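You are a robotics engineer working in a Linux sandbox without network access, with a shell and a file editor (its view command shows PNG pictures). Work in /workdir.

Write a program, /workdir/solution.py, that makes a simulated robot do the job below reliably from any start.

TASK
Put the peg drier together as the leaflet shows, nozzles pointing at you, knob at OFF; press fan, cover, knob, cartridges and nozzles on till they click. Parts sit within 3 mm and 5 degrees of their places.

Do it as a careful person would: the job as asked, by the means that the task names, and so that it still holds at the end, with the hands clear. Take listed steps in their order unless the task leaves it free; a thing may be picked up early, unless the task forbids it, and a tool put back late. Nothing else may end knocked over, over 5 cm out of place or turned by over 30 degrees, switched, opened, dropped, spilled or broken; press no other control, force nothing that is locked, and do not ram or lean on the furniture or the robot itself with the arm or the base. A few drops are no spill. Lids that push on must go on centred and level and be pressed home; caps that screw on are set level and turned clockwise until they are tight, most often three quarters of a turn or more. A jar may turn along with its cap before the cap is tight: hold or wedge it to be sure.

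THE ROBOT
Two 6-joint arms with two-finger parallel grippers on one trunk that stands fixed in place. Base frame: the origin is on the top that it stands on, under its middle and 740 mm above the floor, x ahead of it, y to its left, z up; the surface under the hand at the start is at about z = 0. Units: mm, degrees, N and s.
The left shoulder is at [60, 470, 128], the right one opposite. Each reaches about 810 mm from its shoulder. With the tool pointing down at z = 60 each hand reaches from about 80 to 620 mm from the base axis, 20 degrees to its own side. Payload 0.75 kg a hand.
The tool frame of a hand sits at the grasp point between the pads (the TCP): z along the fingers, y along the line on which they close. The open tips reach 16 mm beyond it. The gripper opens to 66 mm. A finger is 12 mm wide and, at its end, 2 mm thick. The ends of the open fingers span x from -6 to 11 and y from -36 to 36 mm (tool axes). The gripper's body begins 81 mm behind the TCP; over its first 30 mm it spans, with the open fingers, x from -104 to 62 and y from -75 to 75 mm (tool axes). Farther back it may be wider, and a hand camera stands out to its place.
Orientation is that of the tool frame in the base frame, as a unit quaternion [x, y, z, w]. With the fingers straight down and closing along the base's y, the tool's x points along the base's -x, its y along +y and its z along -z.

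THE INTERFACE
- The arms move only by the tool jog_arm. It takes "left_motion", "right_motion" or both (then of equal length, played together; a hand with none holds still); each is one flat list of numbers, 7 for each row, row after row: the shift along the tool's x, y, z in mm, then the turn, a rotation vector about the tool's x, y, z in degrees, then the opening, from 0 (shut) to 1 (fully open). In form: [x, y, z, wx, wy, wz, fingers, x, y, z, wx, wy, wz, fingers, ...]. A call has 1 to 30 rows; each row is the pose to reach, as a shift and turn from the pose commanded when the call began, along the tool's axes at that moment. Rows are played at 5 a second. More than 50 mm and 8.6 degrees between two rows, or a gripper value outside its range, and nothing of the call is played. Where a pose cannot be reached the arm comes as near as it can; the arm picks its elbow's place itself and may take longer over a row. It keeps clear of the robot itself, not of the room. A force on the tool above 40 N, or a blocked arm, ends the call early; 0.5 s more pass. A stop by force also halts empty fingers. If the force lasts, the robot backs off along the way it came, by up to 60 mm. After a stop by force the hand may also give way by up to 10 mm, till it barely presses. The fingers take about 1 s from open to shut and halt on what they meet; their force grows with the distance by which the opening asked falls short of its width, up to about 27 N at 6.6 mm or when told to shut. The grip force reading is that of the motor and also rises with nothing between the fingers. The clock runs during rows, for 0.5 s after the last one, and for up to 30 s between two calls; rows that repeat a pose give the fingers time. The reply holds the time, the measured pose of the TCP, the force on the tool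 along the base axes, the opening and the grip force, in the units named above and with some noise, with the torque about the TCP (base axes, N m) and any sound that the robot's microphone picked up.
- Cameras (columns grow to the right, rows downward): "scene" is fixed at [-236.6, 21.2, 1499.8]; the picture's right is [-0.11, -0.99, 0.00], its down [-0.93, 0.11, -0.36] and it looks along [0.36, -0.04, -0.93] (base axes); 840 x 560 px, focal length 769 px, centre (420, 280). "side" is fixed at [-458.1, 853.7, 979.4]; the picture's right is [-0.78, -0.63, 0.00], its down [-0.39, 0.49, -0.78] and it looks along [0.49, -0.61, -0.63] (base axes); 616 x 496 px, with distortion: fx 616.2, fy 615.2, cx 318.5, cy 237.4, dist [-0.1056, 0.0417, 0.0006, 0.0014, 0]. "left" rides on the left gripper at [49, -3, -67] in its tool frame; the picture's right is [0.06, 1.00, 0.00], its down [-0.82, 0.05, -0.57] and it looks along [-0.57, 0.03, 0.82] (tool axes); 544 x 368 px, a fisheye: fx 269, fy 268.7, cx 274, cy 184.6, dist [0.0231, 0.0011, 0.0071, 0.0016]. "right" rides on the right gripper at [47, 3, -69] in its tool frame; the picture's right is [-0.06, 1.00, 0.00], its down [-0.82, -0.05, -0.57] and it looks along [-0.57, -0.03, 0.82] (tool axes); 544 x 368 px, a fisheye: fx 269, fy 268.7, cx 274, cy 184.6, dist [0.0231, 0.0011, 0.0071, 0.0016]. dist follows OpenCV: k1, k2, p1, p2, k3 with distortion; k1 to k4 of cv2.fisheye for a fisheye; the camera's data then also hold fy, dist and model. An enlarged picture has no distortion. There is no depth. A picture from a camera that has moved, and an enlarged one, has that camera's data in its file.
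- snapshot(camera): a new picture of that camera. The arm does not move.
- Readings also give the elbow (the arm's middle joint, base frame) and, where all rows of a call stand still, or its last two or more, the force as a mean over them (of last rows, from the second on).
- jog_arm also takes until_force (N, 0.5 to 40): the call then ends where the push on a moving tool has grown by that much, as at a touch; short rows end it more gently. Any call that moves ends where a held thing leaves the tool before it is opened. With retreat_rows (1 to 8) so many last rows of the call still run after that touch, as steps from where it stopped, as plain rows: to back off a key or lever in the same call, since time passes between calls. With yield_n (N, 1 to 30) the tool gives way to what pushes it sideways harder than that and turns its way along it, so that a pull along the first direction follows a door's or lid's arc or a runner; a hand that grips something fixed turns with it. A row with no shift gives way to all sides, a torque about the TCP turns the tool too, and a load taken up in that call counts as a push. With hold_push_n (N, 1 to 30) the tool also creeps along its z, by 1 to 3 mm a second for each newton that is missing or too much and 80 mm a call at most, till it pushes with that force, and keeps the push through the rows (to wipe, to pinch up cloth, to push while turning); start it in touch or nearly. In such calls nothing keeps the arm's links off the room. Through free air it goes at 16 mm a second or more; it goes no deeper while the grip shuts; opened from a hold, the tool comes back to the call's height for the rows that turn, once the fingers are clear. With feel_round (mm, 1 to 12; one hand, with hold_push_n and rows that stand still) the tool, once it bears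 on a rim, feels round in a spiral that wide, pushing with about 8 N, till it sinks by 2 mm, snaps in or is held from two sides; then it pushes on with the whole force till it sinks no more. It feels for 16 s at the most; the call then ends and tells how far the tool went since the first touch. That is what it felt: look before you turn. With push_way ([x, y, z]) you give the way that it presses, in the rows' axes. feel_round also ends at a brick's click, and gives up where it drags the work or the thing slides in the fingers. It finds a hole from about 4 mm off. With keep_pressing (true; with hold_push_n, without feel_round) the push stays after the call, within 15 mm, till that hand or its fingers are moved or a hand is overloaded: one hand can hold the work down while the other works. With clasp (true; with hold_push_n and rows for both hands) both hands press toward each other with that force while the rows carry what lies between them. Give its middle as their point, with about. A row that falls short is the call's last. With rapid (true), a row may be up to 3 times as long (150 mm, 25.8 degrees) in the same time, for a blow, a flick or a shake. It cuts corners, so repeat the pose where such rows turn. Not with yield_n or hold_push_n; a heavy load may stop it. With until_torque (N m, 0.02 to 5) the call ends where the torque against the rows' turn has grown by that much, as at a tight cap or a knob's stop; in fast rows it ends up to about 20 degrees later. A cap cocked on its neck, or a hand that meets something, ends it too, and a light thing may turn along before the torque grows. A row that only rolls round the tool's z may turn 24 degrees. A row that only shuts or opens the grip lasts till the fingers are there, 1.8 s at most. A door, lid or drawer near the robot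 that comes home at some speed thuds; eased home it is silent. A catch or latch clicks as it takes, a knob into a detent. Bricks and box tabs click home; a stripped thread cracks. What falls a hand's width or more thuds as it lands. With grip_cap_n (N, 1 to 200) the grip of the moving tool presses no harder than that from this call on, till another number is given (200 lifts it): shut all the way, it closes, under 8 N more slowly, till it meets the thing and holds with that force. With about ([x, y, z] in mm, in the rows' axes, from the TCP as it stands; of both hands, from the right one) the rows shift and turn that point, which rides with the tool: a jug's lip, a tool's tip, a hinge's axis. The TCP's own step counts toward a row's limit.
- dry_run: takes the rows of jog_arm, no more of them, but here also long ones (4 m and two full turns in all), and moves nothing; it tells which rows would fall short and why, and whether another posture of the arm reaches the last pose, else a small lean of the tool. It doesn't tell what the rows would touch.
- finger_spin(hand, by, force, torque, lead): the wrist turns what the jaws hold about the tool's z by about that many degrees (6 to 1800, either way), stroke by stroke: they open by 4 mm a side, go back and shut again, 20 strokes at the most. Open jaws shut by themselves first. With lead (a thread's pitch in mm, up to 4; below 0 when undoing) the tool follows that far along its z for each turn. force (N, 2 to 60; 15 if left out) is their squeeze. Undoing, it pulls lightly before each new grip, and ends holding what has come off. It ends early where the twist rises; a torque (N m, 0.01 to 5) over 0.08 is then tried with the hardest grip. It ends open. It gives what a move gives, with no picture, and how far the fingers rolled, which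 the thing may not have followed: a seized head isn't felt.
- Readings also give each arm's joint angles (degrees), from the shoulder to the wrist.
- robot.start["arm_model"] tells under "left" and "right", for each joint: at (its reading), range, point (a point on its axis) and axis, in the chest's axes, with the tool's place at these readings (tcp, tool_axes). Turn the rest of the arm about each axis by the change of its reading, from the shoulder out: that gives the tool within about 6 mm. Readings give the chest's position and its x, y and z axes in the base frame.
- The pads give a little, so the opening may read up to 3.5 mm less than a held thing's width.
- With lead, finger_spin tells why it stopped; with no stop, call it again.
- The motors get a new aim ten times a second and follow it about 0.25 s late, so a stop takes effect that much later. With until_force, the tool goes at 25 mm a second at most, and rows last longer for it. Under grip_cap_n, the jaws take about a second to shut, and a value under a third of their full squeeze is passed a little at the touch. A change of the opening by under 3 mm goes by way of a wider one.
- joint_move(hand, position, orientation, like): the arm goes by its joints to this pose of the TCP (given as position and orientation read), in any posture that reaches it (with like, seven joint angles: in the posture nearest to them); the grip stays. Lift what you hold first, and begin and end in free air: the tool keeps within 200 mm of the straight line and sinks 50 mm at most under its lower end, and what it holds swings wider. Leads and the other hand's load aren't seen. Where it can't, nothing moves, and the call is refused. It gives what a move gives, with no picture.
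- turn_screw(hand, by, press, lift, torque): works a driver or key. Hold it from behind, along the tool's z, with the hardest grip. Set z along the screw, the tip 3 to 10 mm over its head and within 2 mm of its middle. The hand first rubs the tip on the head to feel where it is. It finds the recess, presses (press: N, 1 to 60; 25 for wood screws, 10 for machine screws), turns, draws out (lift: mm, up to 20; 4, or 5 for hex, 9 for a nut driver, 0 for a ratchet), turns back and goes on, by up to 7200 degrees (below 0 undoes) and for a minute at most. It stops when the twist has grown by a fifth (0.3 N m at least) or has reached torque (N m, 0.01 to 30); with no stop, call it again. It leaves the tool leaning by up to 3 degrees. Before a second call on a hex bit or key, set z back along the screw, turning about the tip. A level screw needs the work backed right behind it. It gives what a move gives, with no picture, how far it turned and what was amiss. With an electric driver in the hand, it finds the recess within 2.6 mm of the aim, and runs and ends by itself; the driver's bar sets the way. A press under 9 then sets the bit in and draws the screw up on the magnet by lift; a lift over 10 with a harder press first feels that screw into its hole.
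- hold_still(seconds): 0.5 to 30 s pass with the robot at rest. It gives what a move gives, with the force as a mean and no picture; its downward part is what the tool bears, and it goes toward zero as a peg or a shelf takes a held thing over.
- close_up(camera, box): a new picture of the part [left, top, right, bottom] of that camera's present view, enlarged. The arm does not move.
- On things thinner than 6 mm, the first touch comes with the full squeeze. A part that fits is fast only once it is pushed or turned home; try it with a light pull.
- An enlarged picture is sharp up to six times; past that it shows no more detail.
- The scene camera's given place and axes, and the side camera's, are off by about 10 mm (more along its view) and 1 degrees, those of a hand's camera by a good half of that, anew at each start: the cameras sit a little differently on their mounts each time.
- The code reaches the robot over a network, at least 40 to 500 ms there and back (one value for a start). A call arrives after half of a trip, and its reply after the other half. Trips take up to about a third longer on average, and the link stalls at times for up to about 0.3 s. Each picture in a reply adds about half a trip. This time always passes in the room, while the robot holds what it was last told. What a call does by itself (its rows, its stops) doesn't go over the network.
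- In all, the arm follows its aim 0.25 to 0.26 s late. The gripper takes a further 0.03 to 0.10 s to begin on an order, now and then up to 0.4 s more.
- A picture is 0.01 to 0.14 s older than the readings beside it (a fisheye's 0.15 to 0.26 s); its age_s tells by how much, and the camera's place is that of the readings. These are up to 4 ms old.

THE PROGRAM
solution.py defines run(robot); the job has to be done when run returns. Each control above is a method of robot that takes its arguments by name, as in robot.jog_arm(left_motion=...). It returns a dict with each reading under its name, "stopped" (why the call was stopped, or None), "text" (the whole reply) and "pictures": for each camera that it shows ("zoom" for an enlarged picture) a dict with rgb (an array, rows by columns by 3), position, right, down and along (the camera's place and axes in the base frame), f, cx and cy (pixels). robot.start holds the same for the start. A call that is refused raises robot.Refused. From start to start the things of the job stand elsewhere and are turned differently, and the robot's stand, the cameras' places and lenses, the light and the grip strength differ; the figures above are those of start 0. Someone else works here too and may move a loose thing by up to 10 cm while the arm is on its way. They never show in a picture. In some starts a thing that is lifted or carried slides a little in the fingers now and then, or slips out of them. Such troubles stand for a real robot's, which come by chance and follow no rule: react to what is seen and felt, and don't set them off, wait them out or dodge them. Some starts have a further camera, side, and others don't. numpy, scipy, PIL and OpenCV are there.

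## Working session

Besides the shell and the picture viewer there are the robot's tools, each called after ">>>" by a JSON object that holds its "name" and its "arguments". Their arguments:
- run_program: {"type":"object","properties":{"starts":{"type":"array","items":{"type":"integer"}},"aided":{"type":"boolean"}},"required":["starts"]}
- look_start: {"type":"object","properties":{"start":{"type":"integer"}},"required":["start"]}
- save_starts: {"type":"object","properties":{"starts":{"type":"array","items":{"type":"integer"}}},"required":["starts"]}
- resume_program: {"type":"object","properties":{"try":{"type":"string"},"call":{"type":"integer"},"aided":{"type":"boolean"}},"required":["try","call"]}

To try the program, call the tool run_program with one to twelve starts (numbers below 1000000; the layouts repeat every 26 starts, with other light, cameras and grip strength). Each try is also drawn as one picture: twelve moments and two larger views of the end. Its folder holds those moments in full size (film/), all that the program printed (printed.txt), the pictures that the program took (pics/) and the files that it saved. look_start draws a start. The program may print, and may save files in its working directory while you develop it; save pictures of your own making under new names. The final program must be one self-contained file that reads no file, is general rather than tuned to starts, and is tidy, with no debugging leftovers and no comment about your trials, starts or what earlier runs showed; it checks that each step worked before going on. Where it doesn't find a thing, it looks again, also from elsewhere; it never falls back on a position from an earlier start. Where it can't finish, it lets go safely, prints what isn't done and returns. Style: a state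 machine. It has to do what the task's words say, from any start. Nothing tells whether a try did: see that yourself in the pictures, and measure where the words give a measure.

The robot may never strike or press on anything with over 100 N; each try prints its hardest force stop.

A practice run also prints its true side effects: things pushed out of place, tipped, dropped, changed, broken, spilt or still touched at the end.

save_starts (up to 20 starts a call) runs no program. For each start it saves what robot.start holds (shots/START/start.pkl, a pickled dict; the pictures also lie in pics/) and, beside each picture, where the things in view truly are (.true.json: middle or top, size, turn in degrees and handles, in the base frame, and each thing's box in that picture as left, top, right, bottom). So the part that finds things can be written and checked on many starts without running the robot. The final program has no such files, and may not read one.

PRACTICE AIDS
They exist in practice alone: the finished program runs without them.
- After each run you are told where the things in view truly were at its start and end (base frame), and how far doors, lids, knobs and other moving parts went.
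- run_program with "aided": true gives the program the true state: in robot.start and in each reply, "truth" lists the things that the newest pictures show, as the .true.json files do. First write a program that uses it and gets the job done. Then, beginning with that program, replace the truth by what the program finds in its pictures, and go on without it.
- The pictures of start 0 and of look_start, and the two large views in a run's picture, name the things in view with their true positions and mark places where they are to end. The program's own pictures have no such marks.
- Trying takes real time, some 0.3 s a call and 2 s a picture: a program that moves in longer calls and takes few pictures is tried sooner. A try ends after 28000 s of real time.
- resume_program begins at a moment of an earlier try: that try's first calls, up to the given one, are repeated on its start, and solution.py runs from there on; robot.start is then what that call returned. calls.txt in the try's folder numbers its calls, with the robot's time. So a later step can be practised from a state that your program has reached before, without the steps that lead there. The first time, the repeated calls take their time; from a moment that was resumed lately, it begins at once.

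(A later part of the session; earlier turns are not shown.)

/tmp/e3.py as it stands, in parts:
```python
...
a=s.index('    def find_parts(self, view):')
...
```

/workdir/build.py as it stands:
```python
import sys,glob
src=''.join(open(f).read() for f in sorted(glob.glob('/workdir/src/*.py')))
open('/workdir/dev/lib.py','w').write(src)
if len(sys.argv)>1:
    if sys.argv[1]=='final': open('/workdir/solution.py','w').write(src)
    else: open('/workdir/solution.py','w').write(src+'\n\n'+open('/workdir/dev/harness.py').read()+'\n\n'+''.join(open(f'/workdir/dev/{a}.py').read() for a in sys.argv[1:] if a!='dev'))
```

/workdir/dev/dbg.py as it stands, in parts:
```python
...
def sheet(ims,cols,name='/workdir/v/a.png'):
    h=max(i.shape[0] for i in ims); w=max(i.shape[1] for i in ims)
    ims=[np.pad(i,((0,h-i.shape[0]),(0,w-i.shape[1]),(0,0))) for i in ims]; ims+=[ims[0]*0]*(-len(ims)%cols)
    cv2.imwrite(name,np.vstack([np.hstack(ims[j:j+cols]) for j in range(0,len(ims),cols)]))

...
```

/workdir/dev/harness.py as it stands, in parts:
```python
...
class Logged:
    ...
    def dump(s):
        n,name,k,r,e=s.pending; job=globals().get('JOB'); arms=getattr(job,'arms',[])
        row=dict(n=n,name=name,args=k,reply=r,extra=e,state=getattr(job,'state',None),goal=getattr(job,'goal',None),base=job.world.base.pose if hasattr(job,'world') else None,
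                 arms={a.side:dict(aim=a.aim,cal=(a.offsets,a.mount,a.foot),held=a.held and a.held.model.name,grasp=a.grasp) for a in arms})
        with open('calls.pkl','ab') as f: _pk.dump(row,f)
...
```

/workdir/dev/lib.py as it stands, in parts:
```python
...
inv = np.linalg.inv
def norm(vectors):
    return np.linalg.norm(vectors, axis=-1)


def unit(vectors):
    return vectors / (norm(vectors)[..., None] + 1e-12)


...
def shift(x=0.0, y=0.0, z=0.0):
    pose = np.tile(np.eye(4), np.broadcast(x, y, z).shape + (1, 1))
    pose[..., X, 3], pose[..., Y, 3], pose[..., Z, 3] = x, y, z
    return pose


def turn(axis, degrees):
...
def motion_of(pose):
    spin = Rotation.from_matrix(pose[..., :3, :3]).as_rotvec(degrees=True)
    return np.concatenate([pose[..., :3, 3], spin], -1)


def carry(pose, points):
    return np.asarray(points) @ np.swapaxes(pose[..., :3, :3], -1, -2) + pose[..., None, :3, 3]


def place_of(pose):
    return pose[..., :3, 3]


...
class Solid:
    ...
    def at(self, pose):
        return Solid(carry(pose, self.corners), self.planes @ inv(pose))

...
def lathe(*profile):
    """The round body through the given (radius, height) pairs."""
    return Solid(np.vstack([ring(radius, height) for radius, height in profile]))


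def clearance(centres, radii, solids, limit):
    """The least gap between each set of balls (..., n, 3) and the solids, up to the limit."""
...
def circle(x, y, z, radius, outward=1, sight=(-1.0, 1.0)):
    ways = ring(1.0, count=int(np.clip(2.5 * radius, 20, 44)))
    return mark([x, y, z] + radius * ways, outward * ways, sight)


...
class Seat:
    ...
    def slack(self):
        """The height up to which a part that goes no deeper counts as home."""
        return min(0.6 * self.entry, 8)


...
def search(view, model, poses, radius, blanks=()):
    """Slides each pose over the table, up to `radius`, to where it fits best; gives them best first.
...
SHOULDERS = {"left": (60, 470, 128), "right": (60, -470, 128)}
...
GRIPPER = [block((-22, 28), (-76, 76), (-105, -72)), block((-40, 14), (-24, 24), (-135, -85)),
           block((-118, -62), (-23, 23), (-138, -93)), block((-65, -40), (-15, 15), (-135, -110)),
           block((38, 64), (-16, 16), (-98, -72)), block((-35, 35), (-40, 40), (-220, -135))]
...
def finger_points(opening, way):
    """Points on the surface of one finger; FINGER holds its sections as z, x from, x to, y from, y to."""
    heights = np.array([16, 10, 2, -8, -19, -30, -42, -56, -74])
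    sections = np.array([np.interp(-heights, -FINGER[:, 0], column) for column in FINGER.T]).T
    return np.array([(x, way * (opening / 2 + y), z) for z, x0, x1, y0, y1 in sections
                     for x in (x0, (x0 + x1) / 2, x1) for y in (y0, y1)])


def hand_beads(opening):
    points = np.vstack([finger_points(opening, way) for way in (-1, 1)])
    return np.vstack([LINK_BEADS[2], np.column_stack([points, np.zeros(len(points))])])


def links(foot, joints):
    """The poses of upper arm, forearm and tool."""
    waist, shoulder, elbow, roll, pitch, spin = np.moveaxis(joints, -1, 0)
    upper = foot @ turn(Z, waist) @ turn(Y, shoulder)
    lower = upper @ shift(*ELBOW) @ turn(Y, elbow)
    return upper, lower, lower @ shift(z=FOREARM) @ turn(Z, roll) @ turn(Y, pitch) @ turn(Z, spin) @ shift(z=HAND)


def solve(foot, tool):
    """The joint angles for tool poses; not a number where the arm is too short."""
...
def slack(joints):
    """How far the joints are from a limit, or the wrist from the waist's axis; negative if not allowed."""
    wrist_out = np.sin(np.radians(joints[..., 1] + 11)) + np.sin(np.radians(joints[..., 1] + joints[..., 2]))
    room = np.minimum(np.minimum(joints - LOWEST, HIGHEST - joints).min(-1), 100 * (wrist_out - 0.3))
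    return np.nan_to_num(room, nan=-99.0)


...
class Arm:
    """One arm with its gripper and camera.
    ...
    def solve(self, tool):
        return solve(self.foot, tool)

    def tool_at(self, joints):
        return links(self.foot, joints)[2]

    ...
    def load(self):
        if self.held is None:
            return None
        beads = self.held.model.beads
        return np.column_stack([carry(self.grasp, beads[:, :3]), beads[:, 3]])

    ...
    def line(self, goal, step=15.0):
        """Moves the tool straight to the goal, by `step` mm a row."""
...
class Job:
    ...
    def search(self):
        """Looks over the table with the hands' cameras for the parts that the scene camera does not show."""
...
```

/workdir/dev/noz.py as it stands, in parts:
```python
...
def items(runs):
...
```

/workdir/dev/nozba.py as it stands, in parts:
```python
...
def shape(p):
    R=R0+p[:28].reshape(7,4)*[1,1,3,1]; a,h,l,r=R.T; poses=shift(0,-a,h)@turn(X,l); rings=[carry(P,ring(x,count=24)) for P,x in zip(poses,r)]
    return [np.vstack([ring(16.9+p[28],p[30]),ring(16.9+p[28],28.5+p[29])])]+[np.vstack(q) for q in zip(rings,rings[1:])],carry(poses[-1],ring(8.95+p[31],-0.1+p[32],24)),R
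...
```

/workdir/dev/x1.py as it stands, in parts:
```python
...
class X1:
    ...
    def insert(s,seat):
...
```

```bash
cd /workdir; for s in 138 142 145 146 147 154 150 140; do echo "== $s"; grep "SETBACK" runs/024_start$s/log.txt | sed 's/  SETBACK //' | cut -c1-70 | tr '\n' ';' | cut -c1-900; echo; done
```

```text
== 138
the cartridge does not go home #484;the tray does not go home #832;the tube is not where it was #1142;no tube can be brought to its place #1155;no tube can be brought to its place #1174;the tube is not where it was #1195;the tube is not where it was #1215;no tube can be brought to its place #1228;no tube can be brought to its place #1239;no tube can be brought to its place #1253;the tube is not where it was #1278;no tube can be brought to its place #1295;

== 142
the fingers did not shut on the cover #167;no tray can be brought to its place #446;no tray can be brought to its place #455;no tray can be brought to its place #461;the tray is not where it was #510;no tray can be brought to its place #569;no tray can be brought to its place #628;no tray can be brought to its place #682;no tray can be brought to its place #737;

== 145
no tube can be brought to its place #686;no tube can be brought to its place #699;no tube can be brought to its place #710;no tube can be brought to its place #721;no tube can be brought to its place #732;no tube can be brought to its place #747;no tube can be brought to its place #764;

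== 146
the tube is not where it was #695;no tube can be brought to its place #708;no tube can be brought to its place #719;no tube can be brought to its place #730;no tube can be brought to its place #741;the tube is not where it was #759;no tube can be brought to its place #772;no tube can be brought to its place #791;no tube can be brought to its place #804;

== 147
the tray is not where it was #87;there is no way to turn the base #186;there is no way to turn the base #202;there is no way to turn the base #217;no tray can be brought to its place #730;no tray can be brought to its place #744;no tray can be brought to its place #758;no tray can be brought to its place #822;no tray can be brought to its place #884;no tray can be brought to its place #948;

== 154
there is no way to turn the base #176;there is no way to turn the base #190;there is no way to turn the base #203;no fan can be brought to its place #216;no fan can be brought to its place #229;no fan can be brought to its place #242;no fan can be brought to its place #304;no fan can be brought to its place #368;no fan can be brought to its place #431;no fan can be brought to its place #496;

== 150
the tube is not where it was #119;a pose was out of reach #354;a pose was out of reach #375;a pose was out of reach #395;a pose was out of reach #416;a pose was out of reach #434;a pose was out of reach #450;a pose was out of reach #471;a pose was out of reach #496;a pose was out of reach #515;a pose was out of reach #537;a pose was out of reach #555;a pose was out of reach #573;a pose was out of reach #594;a pose was out of reach #611;a pose was out of reach #629;a pose was out of reach #646;a pose was out of reach #667;a pose was out of reach #684;a pose was out of reach #701;a pose was out of reach #722;the cartridge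 is not where it was #739;a pose was out of reach #760;a pose was out of reach #778;a pose was out of reach #795;a pose was out of reach #815;a pose was out of reach #832;a pose was out of reach #848;a pose was out of reach #868;a pose was out of reach #886;a pose was out 

== 140
the tray does not sit in its place #553;no tray can be brought to its place #598;the tray does not go home #844;
```

```bash
cd /workdir; export OMP_NUM_THREADS=1; ls shots | tr '\n' ' '; python - <<'E'
import json,glob
for n in (8,17,24,43,20):
    f=sorted(glob.glob(f'shots/{n}/pics/*scene*.true.json'))
    d=json.load(open(f[0])); d=d if isinstance(d,list) else d.get('things',d)
    print(n,[(t['name'].split()[-1][:4],*[int(x) for x in t['centre'][:2]]) for t in d])
E
cat dev/fake.py; ls dev/worlds
```

```text
0 1 10 11 12 13 14 15 16 17 18 19 2 20 21 22 23 24 25 26 28 29 3 30 31 32 33 34 35 36 37 38 39 4 40 41 42 43 44 45 5 6 7 8 9 8 [('base', 361, 0), ('filt', 190, 395), ('tray', 282, 234), ('tray', 387, 387), ('tube', 105, 27), ('tube', 486, -271), ('tube', 343, -527), ('tube', 241, -375), ('whee', 159, -59), ('cove', 23, 102), ('knob', 208, -179), ('cart', 546, -510), ('cart', 179, -352), ('nozz', 368, -281), ('nozz', 125, -297), ('nozz', 320, -346)]
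17 [('base', 329, -16), ('filt', 229, 189), ('tray', 415, 157), ('tray', 536, 337), ('tube', 520, -540), ('tube', 279, -202), ('tube', 663, -312), ('tube', 340, -533), ('whee', 363, 265), ('cove', 104, 212), ('knob', 226, -314), ('cart', 237, -454), ('cart', 600, -269), ('nozz', 372, -173), ('nozz', 287, -317), ('nozz', 364, -401)]
24 [('base', 325, 79), ('filt', 268, 447), ('tray', 429, 284), ('tray', 411, 461), ('tube', 363, -69), ('tube', 178, -214), ('tube', 235, -318), ('tube', 667, -425), ('whee', 121, 228), ('cove', 33, 331), ('knob', 162, -118), ('cart', 107, -299), ('cart', 258, -127), ('nozz', 195, -235), ('nozz', 376, -235), ('nozz', 219, -412)]
43 [('base', 329, -16), ('filt', 229, 189), ('tray', 415, 157), ('tray', 536, 337), ('tube', 521, -539), ('tube', 279, -201), ('tube', 663, -312), ('tube', 340, -533), ('whee', 363, 265), ('cove', 104, 212), ('knob', 226, -313), ('cart', 237, -453), ('cart', 600, -268), ('nozz', 372, -173), ('nozz', 287, -317), ('nozz', 364, -401)]
20 [('base', 328, -65), ('filt', 288, 223), ('tray', 372, 108), ('tray', 322, 376), ('tube', 237, -223), ('tube', 680, -379), ('tube', 65, -295), ('tube', 401, -448), ('whee', 196, 135), ('cove', 142, 249), ('knob', 85, -142), ('cart', 325, -476), ('cart', 178, -401), ('nozz', 383, -261), ('nozz', 184, -338), ('nozz', 319, -404)]
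"""a crude stand-in robot to shake out errors before a real try (kinematics only, blank pictures, surveyed world from dev/worlds)"""
import sys,pickle,json,os,numpy as np
sys.path.insert(0,'/workdir'); import solution as S
from scipy.spatial.transform import Rotation
class R:
    class Refused(Exception): pass
    def __init__(s,n):
        s.start=pickle.load(open(f'/workdir/shots/{n}/start.pkl','rb'))
        s.a={h:S.Arm(s,h) for h in S.SHOULDERS}; s.p={h:s.a[h].reading for h in s.a}; s.c=dict(s.p); s.o={h:66 for h in s.a}; s.t=0
    def rep(s,text=''):
        r=dict(stopped=None,text=text,time_s=s.t)
        for h in s.p: r.update({h+"_joint angles":[0],h+"_ft_torque":[0,0,0],h+"_gripper_force":0}); r.update({h+'_position':list(s.p[h][:3,3]),h+'_orientation':list(Rotation.from_matrix(s.p[h][:3,:3]).as_quat()),h+'_opening':s.o[h],h+'_ft_force':[0,0,0]})
        return r
    def to(s,h,P):
        s.c[h]=P; f=s.a[h].nominal; q=S.solve(f,s.p[h]); c=S.solve(f,P); g=S.sag_of(c); c=c+g; fr=S.FRICTION+S.FRICTION_PER_LOAD*abs(g); q=np.clip(q,c-fr,c+fr); s.p[h]=S.links(f,q)[2]; assert np.isfinite(q).all()
        J=getattr(S,'JOB',None)
        if J and J.state in('press','set_down') and J.move.arm.side==h and J.move.arm.held:
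            d=(s.p[h]@J.move.arm.grasp)[2,3]-J.goal[2,3]
            if d<0: s.p[h]=S.shift(z=-d)@s.p[h]
    def jog_arm(s,**k):
        J=S.JOB
        for h in s.p:
            if h+'_motion' in k:
                m=np.array(k[h+'_motion']).reshape(-1,7); P=S.pose_of(np.vstack([np.zeros(6),m[:,:6]])); d=S.motion_of(S.inv(P[:-1])@P[1:])
                assert len(m)<=30 and S.norm(d[:,:3]).max()<50 and S.norm(d[:,3:]).max()<8.6,d
                for Q in s.c[h]@P[1:]: s.to(h,Q)
                s.o[h]=m[-1,6]*66 or (S.HOLDS[J.move.thing.model].widths[J.move.choice[1]]-1.5 if J.state!='turn_base' and J.move.arm and J.move.arm.side==h else 32); s.t+=.5+.2*len(m)
        return s.rep('snap' if J.state=='press' and J.move.seat.clicks and J.height()<1 else '')
    def hold_still(s,seconds): s.t+=seconds; return s.rep()
    def joint_move(s,hand,position,orientation,like=None):
        P=S.shift(*position); P[:3,:3]=Rotation.from_quat(orientation).as_matrix(); s.to(hand,P); s.t+=.8; return s.rep()
    def close_up(s,camera,box):
        s.t+=1
        if camera=='scene': return dict(text='',pictures=dict(zoom=s.start['pictures']['scene']))
        C=s.p[camera]@s.a[camera].bracket
        return dict(text='',pictures=dict(zoom=dict(rgb=np.full((544,544,3),100,'u1'),f=400,cx=272,cy=272,position=C[:3,3],right=C[:3,0],down=C[:3,1],along=C[:3,2])))
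if __name__=='__main__':
    n=int(sys.argv[1]); os.makedirs(f'/tmp/fake/{n}',exist_ok=True); os.chdir(f'/tmp/fake/{n}'); d=pickle.load(open(f'/workdir/dev/worlds/{n%26}.pkl','rb')); M={m.name:m for m in S.HOLDS}
    S.fit=lambda v,m,p,*a,**k:(p,1.0); S.search=lambda v,m,ps,r,b=():[ps[len(ps)//2]]; S.save_view=lambda *a:None; S.likeness=lambda *a:1; S.find_base=lambda v:d['fix'][3]
    def ff(w,v): w.table.pose,w.leaflet.pose,w.rack.pose=d['fix'][:3]
    def fp(w,v):
        if not w.loose and not w.seated: w.loose=[S.Thing(M[k],p) for k,p in d['loose']]
    S.World.find_fixtures=ff; S.World.find_parts=fp; S.World.review=lambda w,v:None; S.World.explanations=lambda *a:[]
    r=R(n); S.run(r)
10.pkl
11.pkl
14.pkl
16.pkl
17.pkl
18.pkl
2.pkl
23.pkl
24.pkl
25.pkl
5.pkl
9.pkl
```

```bash
cd /workdir; export OMP_NUM_THREADS=1; python - <<'E'
import cv2,numpy as np,glob
ims=[]
for s,n in ((138,1150),(142,440),(145,680),(146,700),(147,180),(154,170)):
    fs=[f for f in sorted(glob.glob(f'runs/024_start{s}/fits/*_survey.jpg')) if int(f.split('/')[-1][:4])>=n and cv2.imread(f).shape[1]>1000]
    f=fs[0]; i=cv2.imread(f); print(f,i.shape); h,w=i.shape[:2]
    i=i[int(h*.08):int(h*.92),int(w*.1):]; i=cv2.resize(i,(700,int(i.shape[0]*700/i.shape[1])),interpolation=cv2.INTER_AREA); cv2.putText(i,str(s),(5,25),0,.8,(0,255,255),2); ims.append(i)
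import sys; sys.path.insert(0,'dev'); import dbg; dbg.sheet(ims,2)
E
```

```text
runs/024_start138/fits/1155_survey.jpg (1330, 1930, 3)
runs/024_start142/fits/0455_survey.jpg (1343, 1948, 3)
runs/024_start145/fits/0699_survey.jpg (1285, 1864, 3)
runs/024_start146/fits/0708_survey.jpg (1285, 1865, 3)
runs/024_start147/fits/0199_survey.jpg (1292, 1868, 3)
runs/024_start154/fits/0190_survey.jpg (1281, 1854, 3)
```

View /workdir/v/a.png

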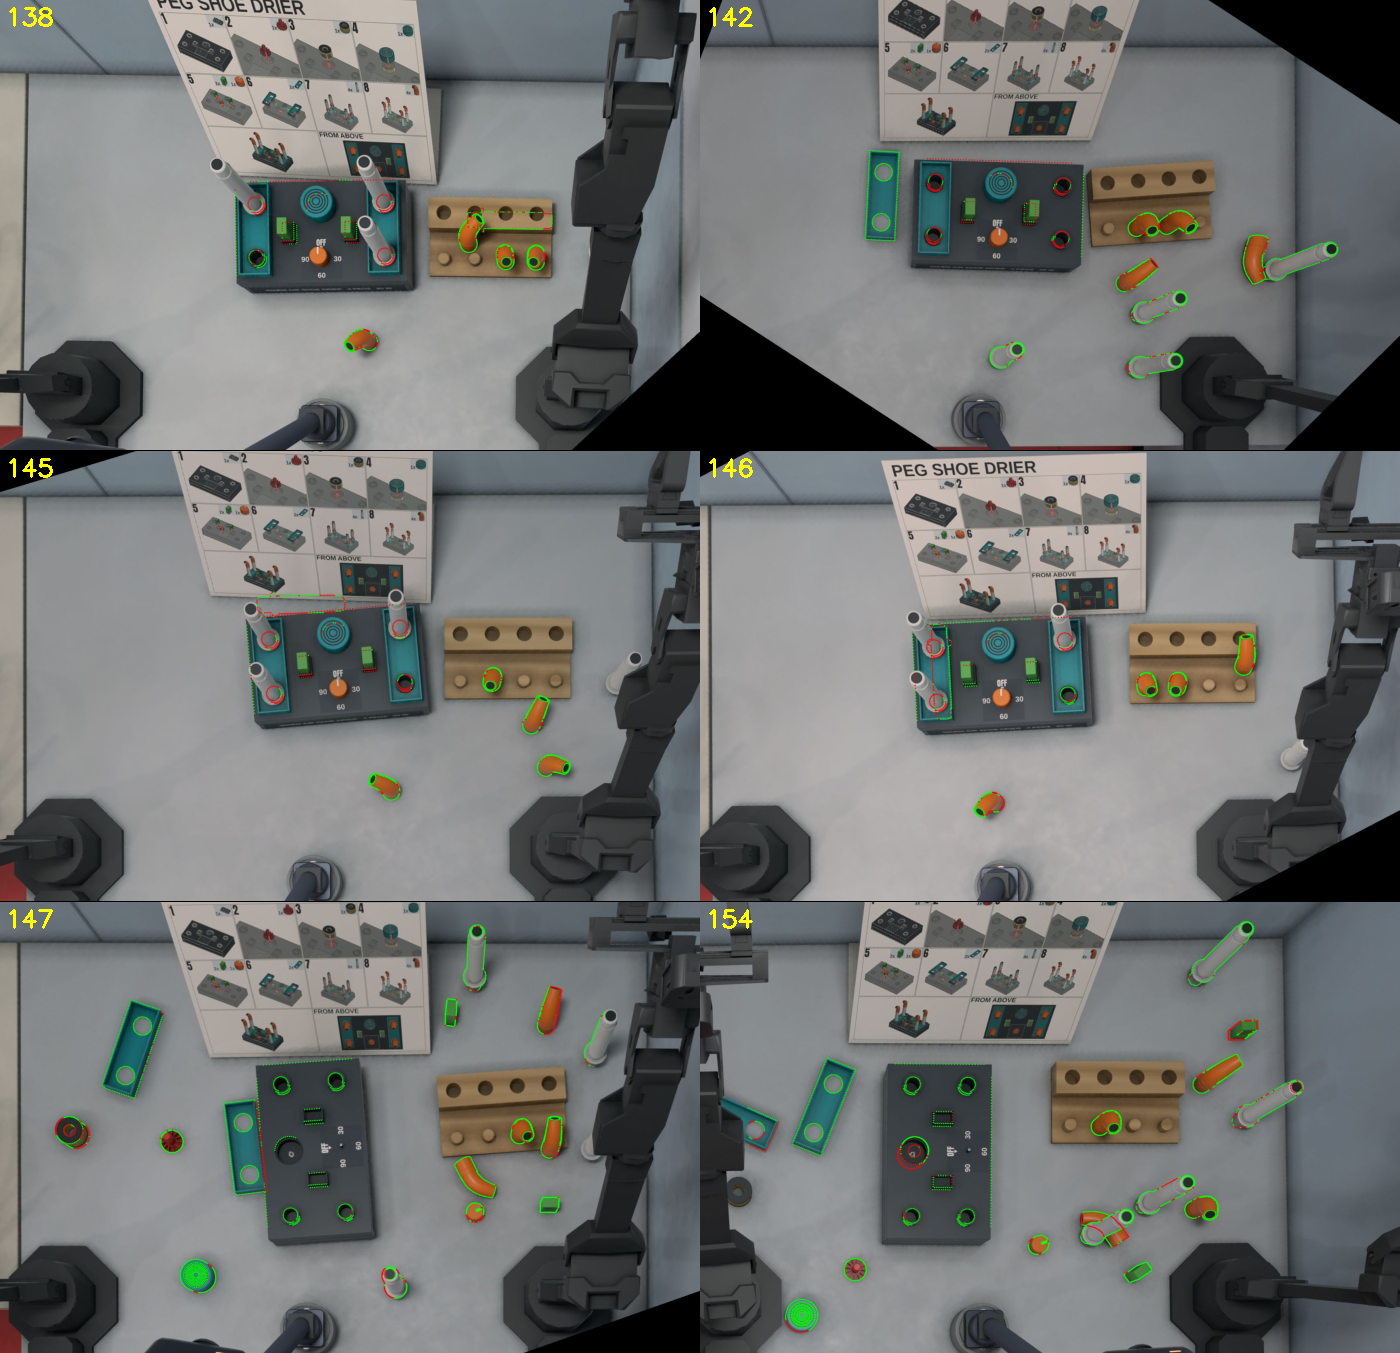

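```bash
cd /workdir; export OMP_NUM_THREADS=1
python - <<'E'
import sys,re; sys.path.insert(0,'dev')
from calls import *
np.set_printoptions(precision=0)
rows=load('024_start150'); k=0
for r in rows:
    if 'out of reach' in r['extra']:
        side='right' if 'right hand out' in r['extra'] else 'left'; a=r['arms'][side]
        m=re.search(r'row (\d+): ([^;]*); short by (\S+) mm and (\S+)',r['extra']); i=int(m[1])-1; q=a['rows'][i]
        T=links(shift(*SHOULDERS[side]),q)[2]; k+=1
        if k%2: print(r['n'],r['state'][:4],i+1,'/',len(a['rows']),m[2][-12:],m[3],m[4],'q',q,'tcp',place_of(T),'read',a['q'],np.array(r['reply'][side+'_joint angles']))
E
grep -n -B12 -A3 "tray does not sit" runs/024_start140/log.txt | grep -v "      ease" | cut -c1-170
```

```text
354 pick 2 / 2 robot's body 5.0 0.0 q [ 36. -21. 152.  -6.  59. -13.] tcp [ 185. -401.   36.] read [ 37. -22. 151.  -6.  61. -13.] [ 37. -22.   0. 151.  -6.  61. -13.]
395 pick 2 / 3 robot's body 3.0 0.0 q [   2.  -20.  145.   14.   75. -146.] tcp [ 193. -419.   74.] read [   1.  -21.  145.   14.   75. -147.] [   1.  -21.    0.  145.   14.   75. -147.]
434 pick 3 / 3 robot's body 7.0 1.0 q [ -6.  -7. 143.  19.  78.  21.] tcp [ 195. -421.   58.] read [ -6.  -8. 142.  18.  79.  22.] [ -6.  -8.   0. 142.  18.  79.  22.]
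471 pick 1 / 2 robot's body 3.0 0.0 q [ 33. -22. 152.  -3.  59. -18.] tcp [ 184. -401.   39.] read [ 34. -23. 152.  -4.  61. -17.] [ 34. -23.   0. 152.  -4.  61. -17.]
515 pick 1 / 2 robot's body 6.0 0.0 q [  -5.  -11.  145.   18.   76. -155.] tcp [ 191. -420.   59.] read [  -5.  -11.  143.   18.   78. -155.] [  -5.  -11.    0.  143.   18.   78. -155.]
555 pick 3 / 3 robot's body 9.0 0.0 q [ -6. -11. 144.  18.  77.  23.] tcp [ 195. -422.   62.] read [ -7. -11. 143.  18.  79.  22.] [ -7. -11.   0. 143.  18.  79.  22.]
594 pick 1 / 2 robot's body 4.0 0.0 q [ 36. -24. 153.  -6.  58. -13.] tcp [ 185. -400.   39.] read [ 37. -24. 152.  -6.  59. -13.] [ 37. -24.   0. 152.  -6.  59. -13.]
629 pick 3 / 3 robot's body 6.0 1.0 q [  -8.  -14.  145.   19.   76. -156.] tcp [ 192. -423.   65.] read [  -8.  -13.  144.   19.   78. -157.] [  -8.  -13.    0.  144.   18.   78. -157.]
667 pick 3 / 3 robot's body 3.0 0.0 q [ 36. -25. 153.  -6.  58. -13.] tcp [ 184. -401.   41.] read [ 36. -25. 152.  -6.  59. -13.] [ 36. -25.   0. 152.  -6.  60. -13.]
701 pick 3 / 3 robot's body 12.0 1.0 q [ -8.  -7. 144.  20.  78.  19.] tcp [ 193. -422.   58.] read [ -8.  -9. 142.  19.  79.  20.] [ -8.  -9.   0. 142.  18.  79.  20.]
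760 pick 2 / 2 robot's body 5.0 0.0 q [ 36. -22. 152.  -6.  59. -12.] tcp [ 184. -402.   37.] read [ 36. -22. 152.  -6.  60. -13.] [ 36. -22.   0. 152.  -6.  60. -13.]
795 pick 3 / 3 robot's body 4.0 0.0 q [ -3. -10. 143.  17.  77.  26.] tcp [ 196. -420.   63.] read [ -4. -10. 142.  17.  78.  26.] [ -4. -10.   0. 142.  17.  78.  26.]
832 pick 2 / 3 robot's body 4.0 0.0 q [   1.  -20.  146.   15.   74. -147.] tcp [ 193. -418.   74.] read [   0.  -21.  145.   14.   75. -148.] [   0.  -21.    0.  145.   14.   75. -148.]
868 pick 2 / 2 robot's body 7.0 0.0 q [ 36. -21. 153.  -6.  58. -14.] tcp [ 185. -401.   35.] read [ 36. -23. 152.  -6.  60. -13.] [ 36. -23.   0. 152.  -6.  60. -14.]
903 pick 3 / 3 robot's body 7.0 0.0 q [ -4. -10. 143.  17.  77.  25.] tcp [ 195. -421.   63.] read [ -5. -10. 142.  17.  79.  25.] [ -5. -10.   0. 142.  17.  79.  25.]
311-ENTER #530 t=738
316-      touch(7) #534-546 [12.32 11.94 11.04  9.73  7.83  7.5   6.7   6.15  5.34  4.41  3.38  3.38  3.38] off [-0.    0.34] [0.17 1.45] F [-2. -2. 20.]
317-PRESS #546 t=750
318-      press(5,) #548 miss [-0.06  0.02  3.2 ] rot [ 0.68  0.39 -0.58] h 3.1 off [0.18 1.58] F [-2. -6.  8.]
319-CHECK #548 t=752
320-      press(3,) #549 miss [-0.18 -0.14  0.13] rot [-0.11  0.01 -0.01] F [3. 5. 9.]
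321-    fit 0553_check_tray a=0.95 [ 0.03 -0.73 -1.42 -0.35 -8.49  0.99]
322-    fit 0553_check_tray a=0.95 [-0.6  -0.39 -3.26 -0.53 -6.42  0.9 ]
323:  SETBACK the tray does not sit in its place #553
324-RECOVER #553 t=758
325-SURVEY #555 t=759
326-    missing [] base [289.19  16.17  62.  ] -89.0
```

```bash
cd /workdir; export OMP_NUM_THREADS=1; cat > dev/id10.py <<'E'
def run(robot):
    import pickle,builtins
    rnd=np.random.default_rng(int(robot.start['left_position'][0]*10)); out=[]
    arms=[Arm(robot,s) for s in SHOULDERS]
    while len(out)<450:
        arm=arms[len(out)%3>0]; way=1 if arm.side=='right' else -1
        az=way*rnd.uniform(-40,100); r=rnd.uniform(105,175); z=rnd.choice([rnd.uniform(15,70),rnd.uniform(15,200)])
        T=shift(*SHOULDERS[arm.side][:2])@turn(Z,az)@shift(r,0,z)@turn(Z,rnd.normal()*35)@turn(Y,180+rnd.uniform(-5,55))@turn(Z,rnd.uniform(-170,170))
        P=shift(*unit(np.append(place_of(T)[:2]-SHOULDERS[arm.side][:2],60))*70)@T
        q=arm.solve(np.array([P,T]))
        if slack(q).min()<3 or q[1,2]>152: continue
        g=float(rnd.choice([.3,.55,.75,1]))
        way=np.linspace(arm.joints,q[0],7)[1:]; poses=np.vstack([arm.tool_at(way),T[None]])
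        rows=np.column_stack([motion_of(inv(arm.reading)@poses),np.full(len(poses),g)])
        try: t=robot.dry_run(**{arm.side+'_motion':rows.ravel().round(2).tolist()})['text']
        except robot.Refused as e: t='REFUSED '+str(e)
        out.append((arm.side,T,g,t))
    pickle.dump(out,open('dry.pkl','wb'))
    builtins.print(*[o[3][:260] for o in out[:4]],sep='\n')
E
python build.py id10
```

```text
(no output)
```

>>> {"name": "run_program", "arguments": {"starts": [2,3], "aided": true}}

```text
start 2: the program ran to its end; ended at 19 s after 450 calls; force stops 0; side effects: none; picture: runs/025_start2/film.png
truly, at the start (base frame, mm): peg drier base middle [402.0, -58.0, 38.0], turned -97.0 degrees; air filter middle [546.0, 307.0, 13.0], turned -60.0 degrees; drip tray middle [525.0, 204.0, 8.0], turned -98.0 degrees; drip tray middle [298.0, 223.0, 8.0], turned -162.0 degrees; riser tube middle [582.0, -441.0, 82.0], turned -25.0 degrees; riser tube middle [583.0, -346.0, 82.0], turned 75.0 degrees; riser tube middle [433.0, -575.0, 82.0], turned 99.0 degrees; riser tube middle [282.0, -376.0, 18.0], turned -14.0 degrees; fan wheel middle [334.0, 372.0, 16.0], turned 119.0 degrees; filter cover middle [145.0, 22.0, 13.0], turned -32.0 degrees; timer knob middle [244.0, -264.0, 10.0], turned 165.0 degrees; scent cartridge middle [310.0, -457.0, 9.0], turned -175.0 degrees; scent cartridge middle [195.0, -214.0, 20.0], turned -59.0 degrees; air nozzle middle [370.0, -277.0, 51.0], turned -78.0 degrees; air nozzle middle [370.0, -332.0, 51.0], turned -105.0 degrees; air nozzle middle [403.0, -425.0, 51.0], turned 12.0 degrees
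truly, at the end (base frame, mm): peg drier base middle [402.0, -58.0, 38.0], turned -97.0 degrees; air filter middle [546.0, 307.0, 13.0], turned -60.0 degrees; drip tray middle [525.0, 204.0, 8.0], turned -98.0 degrees; drip tray middle [298.0, 223.0, 8.0], turned -162.0 degrees; riser tube middle [582.0, -441.0, 82.0], turned -25.0 degrees; riser tube middle [583.0, -346.0, 82.0], turned 75.0 degrees; riser tube middle [433.0, -575.0, 82.0], turned 99.0 degrees; riser tube middle [282.0, -376.0, 18.0], turned -14.0 degrees; fan wheel middle [334.0, 372.0, 16.0], turned 119.0 degrees; filter cover middle [145.0, 22.0, 13.0], turned -32.0 degrees; timer knob middle [244.0, -264.0, 10.0], turned 165.0 degrees; scent cartridge middle [310.0, -457.0, 9.0], turned -175.0 degrees; scent cartridge middle [195.0, -214.0, 20.0], turned -59.0 degrees; air nozzle middle [370.0, -277.0, 51.0], turned -78.0 degrees; air nozzle middle [370.0, -332.0, 51.0], turned -105.0 degrees; air nozzle middle [403.0, -425.0, 51.0], turned 12.0 degrees
left hand would fall short: row 7 (row 7: the arm would meet the robot's body; short by 19.0 mm and 0.0 degrees; no clear posture reaches the last pose from here)
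every row is in reach
every row is in reach
every row is in reach

start 3: the program ran to its end; ended at 72 s after 450 calls; force stops 0; side effects: none; picture: runs/025_start3/film.png
truly, at the start (base frame, mm): peg drier base middle [407.0, -32.0, 38.0], turned -93.0 degrees; air filter middle [230.0, 340.0, 13.0], turned 28.0 degrees; drip tray middle [391.0, 204.0, 8.0], turned -78.0 degrees; drip tray middle [428.0, 298.0, 8.0], turned -91.0 degrees; riser tube middle [148.0, -85.0, 82.0], turned -155.0 degrees; riser tube middle [459.0, -519.0, 82.0], turned 42.0 degrees; riser tube middle [315.0, -499.0, 82.0], turned 166.0 degrees; riser tube middle [584.0, -328.0, 82.0], turned -104.0 degrees; fan wheel middle [146.0, 344.0, 16.0], turned -134.0 degrees; filter cover middle [132.0, 70.0, 13.0], turned 57.0 degrees; timer knob middle [108.0, -209.0, 10.0], turned -6.0 degrees; scent cartridge middle [535.0, -405.0, 20.0], turned 116.0 degrees; scent cartridge middle [263.0, -389.0, 20.0], turned -61.0 degrees; air nozzle middle [368.0, -246.0, 51.0], turned -80.0 degrees; air nozzle middle [367.0, -302.0, 51.0], turned -107.0 degrees; air nozzle middle [365.0, -366.0, 51.0], turned -84.0 degrees
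truly, at the end (base frame, mm): peg drier base middle [407.0, -32.0, 38.0], turned -93.0 degrees; air filter middle [230.0, 340.0, 13.0], turned 28.0 degrees; drip tray middle [391.0, 204.0, 8.0], turned -78.0 degrees; drip tray middle [428.0, 298.0, 8.0], turned -91.0 degrees; riser tube middle [148.0, -85.0, 82.0], turned -155.0 degrees; riser tube middle [459.0, -519.0, 82.0], turned 42.0 degrees; riser tube middle [315.0, -499.0, 82.0], turned 166.0 degrees; riser tube middle [584.0, -328.0, 82.0], turned -104.0 degrees; fan wheel middle [146.0, 344.0, 16.0], turned -134.0 degrees; filter cover middle [132.0, 70.0, 13.0], turned 57.0 degrees; timer knob middle [108.0, -209.0, 10.0], turned -6.0 degrees; scent cartridge middle [535.0, -405.0, 20.0], turned 116.0 degrees; scent cartridge middle [263.0, -389.0, 20.0], turned -61.0 degrees; air nozzle middle [368.0, -246.0, 51.0], turned -80.0 degrees; air nozzle middle [367.0, -302.0, 51.0], turned -107.0 degrees; air nozzle middle [365.0, -366.0, 51.0], turned -84.0 degrees
left hand would fall short: row 6, 7 (row 6: joint 6 at its end (1 is at the shoulder); short by 18.0 mm and 78.0 degrees; another posture of the arm reaches the last pose)
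right hand would fall short: row 7 (row 7: the arm would meet the robot's body; short by 4.0 mm and 0.0 degrees; no clear posture reaches the last pose from here; it does with the tool turned by [-12.0, -8.0, 1.0] degrees about the base axes)
every row is in reach
left hand would fall short: row 6, 7 (row 6: joint 6 at its end (1 is at the shoulder); short by 17.0 mm and 62.0 degrees; another posture of the arm reaches the last pose)
```

```bash
cd /workdir; export OMP_NUM_THREADS=1; cat > dev/body.py <<'E'
import sys,re,pickle; sys.path.insert(0,'/workdir/dev')
from calls import *
D=[]
for s in (2,3):
    for side,T,g,t in pickle.load(open(f'/workdir/runs/025_start{s}/dry.pkl','rb')):
        m=re.match(r".*short: row 7 \(row 7: the arm would meet the robot's body; short by (\S+) mm",t)
        if m: D.append((side,T,g,float(m[1]),s))
        elif 'every row' in t: D.append((side,T,g,0.,s))
y=np.array([d[3] for d in D]); print(len(D),(y>0).sum())
def feats(d):
    side,T,g,_,_=d; foot=shift(*SHOULDERS[side]); q=solve(foot,T); P=links(foot,q); o=np.array([*SHOULDERS[side][:2],0])
    fing=carry(P[2],np.vstack([finger_points(66*g,w) for w in(-1,1)]))-o
    parts={'fingers':fing}
    for n,sol in zip('rail body dummy bracket cam wrist'.split(),GRIPPER): parts[n]=carry(P[2],sol.corners)-o
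    parts['tcp']=place_of(P[2])[None]-o
    return parts
F=[feats(d) for d in D]
def score(v):
    o=np.argsort(v); lab=(y>0)[o]; err=np.cumsum(~lab)+(lab.sum()-np.cumsum(lab)); i=err.argmin(); return err[i],v[o][i].round(1)
if __name__=='__main__':
    for n in F[0]:
        print(n,'radius',score(np.array([norm(f[n][:,:2]).min() for f in F])))
        for h in (22,50,80,130,175):
            print('   h',h,'cyl',[score(np.array([np.hypot((norm(f[n][:,:2])-R).clip(0),(f[n][:,2]-h).clip(0)).min() for f in F])) for R in(50,75,100)],
              'box',[score(np.array([norm(np.column_stack([np.abs(f[n][:,:2])-R,f[n][:,2]-h]).clip(0)).min() for f in F])) for R in(50,75,100)]) if n in('fingers','tcp') else 0
E
python dev/body.py | sed 's/np.int64//g;s/np.float64//g'
```

```text
820 258
fingers radius ((188), (108.6))
   h 22 cyl [((77), (75.2)), ((90), (50.0)), ((120), (32.0))] box [((87), (66.2)), ((124), (44.0)), ((165), (25.6))]
   h 50 cyl [((72), (65.4)), ((66), (39.0)), ((77), (19.3))] box [((82), (50.6)), ((92), (31.1)), ((118), (10.5))]
   h 80 cyl [((91), (58.9)), ((81), (34.3)), ((63), (11.9))] box [((109), (52.3)), ((111), (28.1)), ((99), (0.3))]
   h 130 cyl [((142), (59.1)), ((131), (33.6)), ((119), (8.6))] box [((155), (50.9)), ((154), (20.8)), ((152), (0.3))]
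   h 175 cyl [((176), (58.0)), ((173), (34.1)), ((170), (9.1))] box [((183), (43.8)), ((191), (15.0)), ((213), (0.3))]
rail radius ((231), (94.7))
body radius ((259), (66.4))
dummy radius ((259), (33.2))
bracket radius ((259), (50.8))
cam radius ((258), (51.1))
wrist radius ((259), (54.6))
tcp radius ((195), (128.3))
   h 22 cyl [((96), (95.2)), ((96), (76.5)), ((110), (55.6))] box [((94), (87.4)), ((116), (59.0)), ((153), (47.9))]
   h 50 cyl [((104), (91.3)), ((94), (66.4)), ((88), (41.5))] box [((102), (77.2)), ((103), (54.9)), ((114), (31.2))]
   h 80 cyl [((130), (85.2)), ((121), (59.8)), ((113), (34.1))] box [((134), (77.4)), ((133), (52.4)), ((126), (24.1))]
   h 130 cyl [((176), (84.3)), ((169), (59.8)), ((157), (34.8))] box [((189), (73.2)), ((188), (37.7)), ((177), (23.9))]
   h 175 cyl [((194), (79.8)), ((193), (54.9)), ((192), (29.9))] box [((208), (77.4)), ((219), (33.9)), ((215), (7.7))]
```

```bash
cd /workdir; export OMP_NUM_THREADS=1; cat > dev/body2.py <<'E'
exec(open('/workdir/dev/body.py').read().split("if __name__")[0])
im=np.full((520,1400,3),255,'u1')
for d,f in zip(D,F):
    p=f['fingers']; k=np.hypot((norm(p[:,:2])-90).clip(0),(p[:,2]-80).clip(0)).argmin(); x,yy,z=p[k]; yy*=1 if d[0]=='right' else -1
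    c=(0,0,255) if d[3] else (0,160,0); r=np.hypot(x,yy); rad=2+int(min(d[3],30)/8)
    cv2.circle(im,(int((r-50)*4),int(500-z*2.4)),rad,c,-1)
    if z<70: cv2.circle(im,(int(760+x*3),int(390-yy*2.2)),rad,c,-1)
for r in range(60,181,20): cv2.line(im,((r-50)*4,0),((r-50)*4,520),(200,200,200)); cv2.putText(im,str(r),((r-50)*4,12),0,.4,0)
for z in range(0,201,20): cv2.line(im,(0,int(500-z*2.4)),(540,int(500-z*2.4)),(200,200,200)); cv2.putText(im,str(z),(0,int(500-z*2.4)),0,.4,0)
for r in (100,120,140): cv2.ellipse(im,(760,390),(r*3,int(r*2.2)),0,0,360,(150,150,150))
cv2.imwrite('/workdir/v/a.png',im[:,:1300])
E
python dev/body2.py
```

```text
820 258
```

View /workdir/v/a.png

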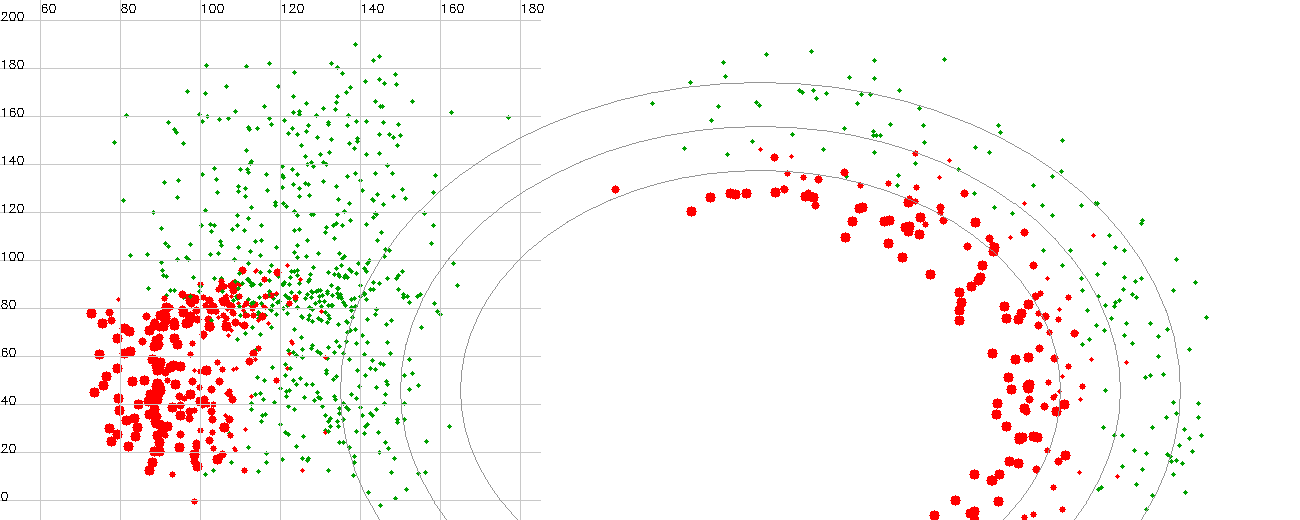

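```bash
cd /workdir; export OMP_NUM_THREADS=1; cat > dev/body3.py <<'E'
exec(open('/workdir/dev/body.py').read().split("if __name__")[0])
from scipy.optimize import differential_evolution
def pts(d,mode):
    side,T,g,_,_=d; o=np.array([*SHOULDERS[side][:2],0]); op={'row':66*g,'full':66,'shut':20}[mode]
    return carry(T,np.vstack([finger_points(op,w) for w in(-1,1)]))-o
for mode in('row','full','shut'):
    P=np.array([pts(d,mode) for d in D])
    for shape in('round','octagon','square'):
        ang=np.radians(np.arange(0,360,{'round':5,'octagon':45,'square':90}[shape])); R=(P[...,:2]@np.array([np.cos(ang),np.sin(ang)])).max(-1); z=P[...,2]
        def dist(p):
            r0,r1,h=p; n=unit(np.array([h,r0-r1])); return np.maximum((R-r0)*n[0]+z*n[1],z-h).min(1)
        def loss(p): return np.log1p(np.exp(np.where(y>0,1,-1)*dist(p)/2)).mean()
        b=differential_evolution(loss,[(80,160),(40,140),(50,130)],seed=0,maxiter=25,popsize=8); v=dist(b.x)
        print(mode,shape,b.x.round(0),round(b.fun,3),'errors',int(((v<0)!=(y>0)).sum()),'fail max gap',np.sort(v[y>0])[-8:].round(0),'ok min',np.sort(v[y==0])[:4].round(0))
E
python dev/body3.py
```

```text
820 258
row round [103. 117.  82.] 0.204 errors 66 fail max gap [ 9.  9.  9.  9. 13. 15. 17. 17.] ok min [-9. -7. -6. -5.]
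row octagon [101. 113.  82.] 0.216 errors 59 fail max gap [ 9. 10. 10. 11. 11. 14. 15. 18.] ok min [-10.  -7.  -7.  -7.]
row square [ 80. 107.  78.] 0.365 errors 103 fail max gap [ 9.  9. 11. 11. 13. 14. 19. 20.] ok min [-16. -16. -13. -13.]
full round [105. 109.  84.] 0.103 errors 42 fail max gap [2. 3. 3. 3. 3. 3. 4. 5.] ok min [-8. -6. -6. -5.]
full octagon [102. 106.  84.] 0.11 errors 34 fail max gap [3. 3. 3. 3. 4. 5. 6. 7.] ok min [-12.  -5.  -5.  -4.]
full square [90. 98. 82.] 0.274 errors 83 fail max gap [ 5.  6.  6.  7.  7.  8. 12. 13.] ok min [-13. -13. -13. -11.]
shut round [ 80. 129.  74.] 0.235 errors 74 fail max gap [ 7.  7.  8.  8.  8. 11. 11. 13.] ok min [-10.  -9.  -8.  -8.]
shut octagon [ 80. 125.  74.] 0.249 errors 85 fail max gap [ 7.  7.  7.  7.  8.  8. 14. 17.] ok min [-12. -11. -11. -10.]
shut square [ 80. 114.  74.] 0.383 errors 111 fail max gap [ 7.  7.  8.  8.  8.  9. 11. 22.] ok min [-17. -17. -16. -14.]
```

```bash
cd /workdir; export OMP_NUM_THREADS=1; python - <<'E'
import sys,re,glob; sys.path.insert(0,'dev')
from calls import *
np.set_printoptions(precision=0)
bad=[];ok=[]
for d in sorted(glob.glob('runs/02[234]_*')):
    for r in load(d[5:]):
        for side,a in r['arms'].items():
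            if a['rows'] is None or r['name']!='jog_arm': continue
            K=[lathe((107,0),(109,84)).at(shift(*SHOULDERS[side][:2]))]
            T=links(shift(*SHOULDERS[side]),a['rows'])[2]
            if not np.isfinite(T).all() or (norm(place_of(T)[:,:2]-SHOULDERS[side][:2])>190).all(): continue
            op=66*r['args'][side+'_motion'][-1] or r['reply'][side+'_opening']
            g=[clearance(carry(T,hand_beads(o)[:,:3]),hand_beads(o)[:,3],K,50) for o in (op,66)]
            m=re.search(r"row (\d+): the arm would meet the robot's body; short by (\S+) mm",r['extra'])
            if m: bad.append((g[0][int(m[1])-1],g[1][int(m[1])-1],float(m[2])))
            else: ok.append((g[0].min(),g[1].min()))
bad=np.array(bad); ok=np.array(ok)
print('fail gaps actual',np.sort(bad[:,0]),'\nfull',np.sort(bad[:,1]))
print('ok lowest actual',np.sort(ok[:,0])[:25],'\nfull',np.sort(ok[:,1])[:25])
E
```

```text
fail gaps actual [-1. -1. -1. -0. -0.  0.  0.  1.  1.  1.  1.  2.  2.  2.  2.  2.  2.  3.  3.  3.  3.  4.  4.  4.  5.  5.  5.  5.  5.  5.  5.  5.  6.] 
full [-8. -8. -8. -7. -7. -7. -7. -6. -6. -6. -5. -5. -5. -5. -5. -4. -4. -4. -4. -2. -2. -1. -0.  2.  3.  4.  4.  5.  5.  5.  5.  5.  6.]
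ok lowest actual [-7. -7. -2. -1. -1.  0.  2.  3.  3.  4.  4.  5.  5.  5.  5.  5.  5.  6.  6.  6.  6.  6.  7.  7.  7.] 
full [-7. -7. -7. -5. -3. -1. -1.  0.  0.  1.  2.  2.  2.  2.  2.  2.  2.  2.  3.  3.  3.  3.  3.  3.  3.]
```

```bash
cd /workdir; export OMP_NUM_THREADS=1; cat dev/sv.py; python - <<'E'
import sys,pickle,glob; sys.path.insert(0,'dev')
from lib import *
np.set_printoptions(linewidth=200,suppress=True,precision=0)
print(np.array([pickle.load(open(f,'rb'))['pictures']['scene']['position'] for f in sorted(glob.glob('shots/*/start.pkl'))]).T)
E
```

```text
"""re-run the first survey of saved runs and compare with the truth"""
import sys,glob,json,time; sys.path.insert(0,'/workdir/dev')
from dbg import *; import lib
from calls import load
NAMES={'peg drier base':BASE,'air filter':FILTER,'drip tray':TRAY,'riser tube':TUBE,'fan wheel':FAN,'filter cover':COVER,'timer knob':KNOB,'scent cartridge':CARTRIDGE,'air nozzle':NOZZLE}
np.set_printoptions(precision=0)
def one(run,verbose=False):
    f=sorted(glob.glob(f'/workdir/runs/{run}/fits/*_survey.pkl'))[0]; v=unpack(f); w=World(); w.base.pose=v.items[-1][1]; w.find_fixtures(v)
    st=run.split('start')[1]; tr=json.load(open(glob.glob(f'/workdir/shots/{int(st)%26}/pics/*scene*.true.json')[0])); tr=tr if isinstance(tr,list) else tr['things']
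    p0=World.patches; M={}
    def p1(s,*a):
        r=p0(s,*a)
        for fd in r:
            for m,(me,t) in fd.items(): M[id(t)]=(me,{k.name[:3]:round(x[0],2) for k,x in fd.items()})
        keep.append(r); return r
    keep=[]; World.patches=p1; t=time.time(); w.find_parts(v); World.patches=p0; out=[]
    for th in w.loose:
        c=[x for x in tr if NAMES.get(x['name']) is th.model]; x=min(c,key=lambda x:norm(np.array(x['centre'])-th.middle)); d=th.middle-x['centre']
        bad=norm(d[:2])>16 or abs(d[2])>9 or abs(tilt_of(th.pose)-x['tilt'])>20
        if bad and th.model is NOZZLE and norm(d)>40 and M[id(th)][0]>.7: bad=False
        if bad or verbose or M[id(th)][0]<.62: out.append(f"\n   {'BAD' if bad else ''} {th.model.name} {th.middle} d{d} tilt {tilt_of(th.pose):.0f}/{x['tilt']} {M[id(th)][1]}")
    print(run,f'{time.time()-t:.1f}s missing',[m.name for m in HOLDS if w.missing(m)],''.join(out))
if __name__=='__main__':
    for run in sys.argv[1:]: one(run)
[[-237.  217.   -2.    3.  -89.   -1.   20.  -28.  -74.  -42.   54.  -78.  -94.   18. -122.   56. -103.  230.  -59.  -30.  151.  -90.  244.  170.  -80.  -35.  -42. -156.  479.   80.   36.  -66.
   -42.   32.  -15. -116.  -87. -135.   59.   11.   90.  -28.  113. -137.  -45.]
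 [  21.  215. -199. -143. -285.  -21. -180.  109.  -12.  100.  182.    2.  -37.   96.   86.   72.  -99.  135.  104.  213.   76. -112. -360.  262.  -89.  300.  -52.   86.  -89.  -48.   29. -272.
   136.  183.  112. -198. -108.   39.  174.  162.  -88.   94.   95. -261.  161.]
 [1500. 1565. 1145. 1140. 1468. 1189. 1147. 1132.  653. 1116. 1153.  646. 1140. 1140. 1110. 1155. 1240. 1297. 1170. 1170. 1188. 1092. 1474. 1510. 1197. 1132. 1490. 1568. 1548. 1175. 1142. 1476.
  1170. 1144. 1133. 1474. 1477. 1466. 1156. 1120. 1243. 1179. 1517. 1205. 1138.]]
```

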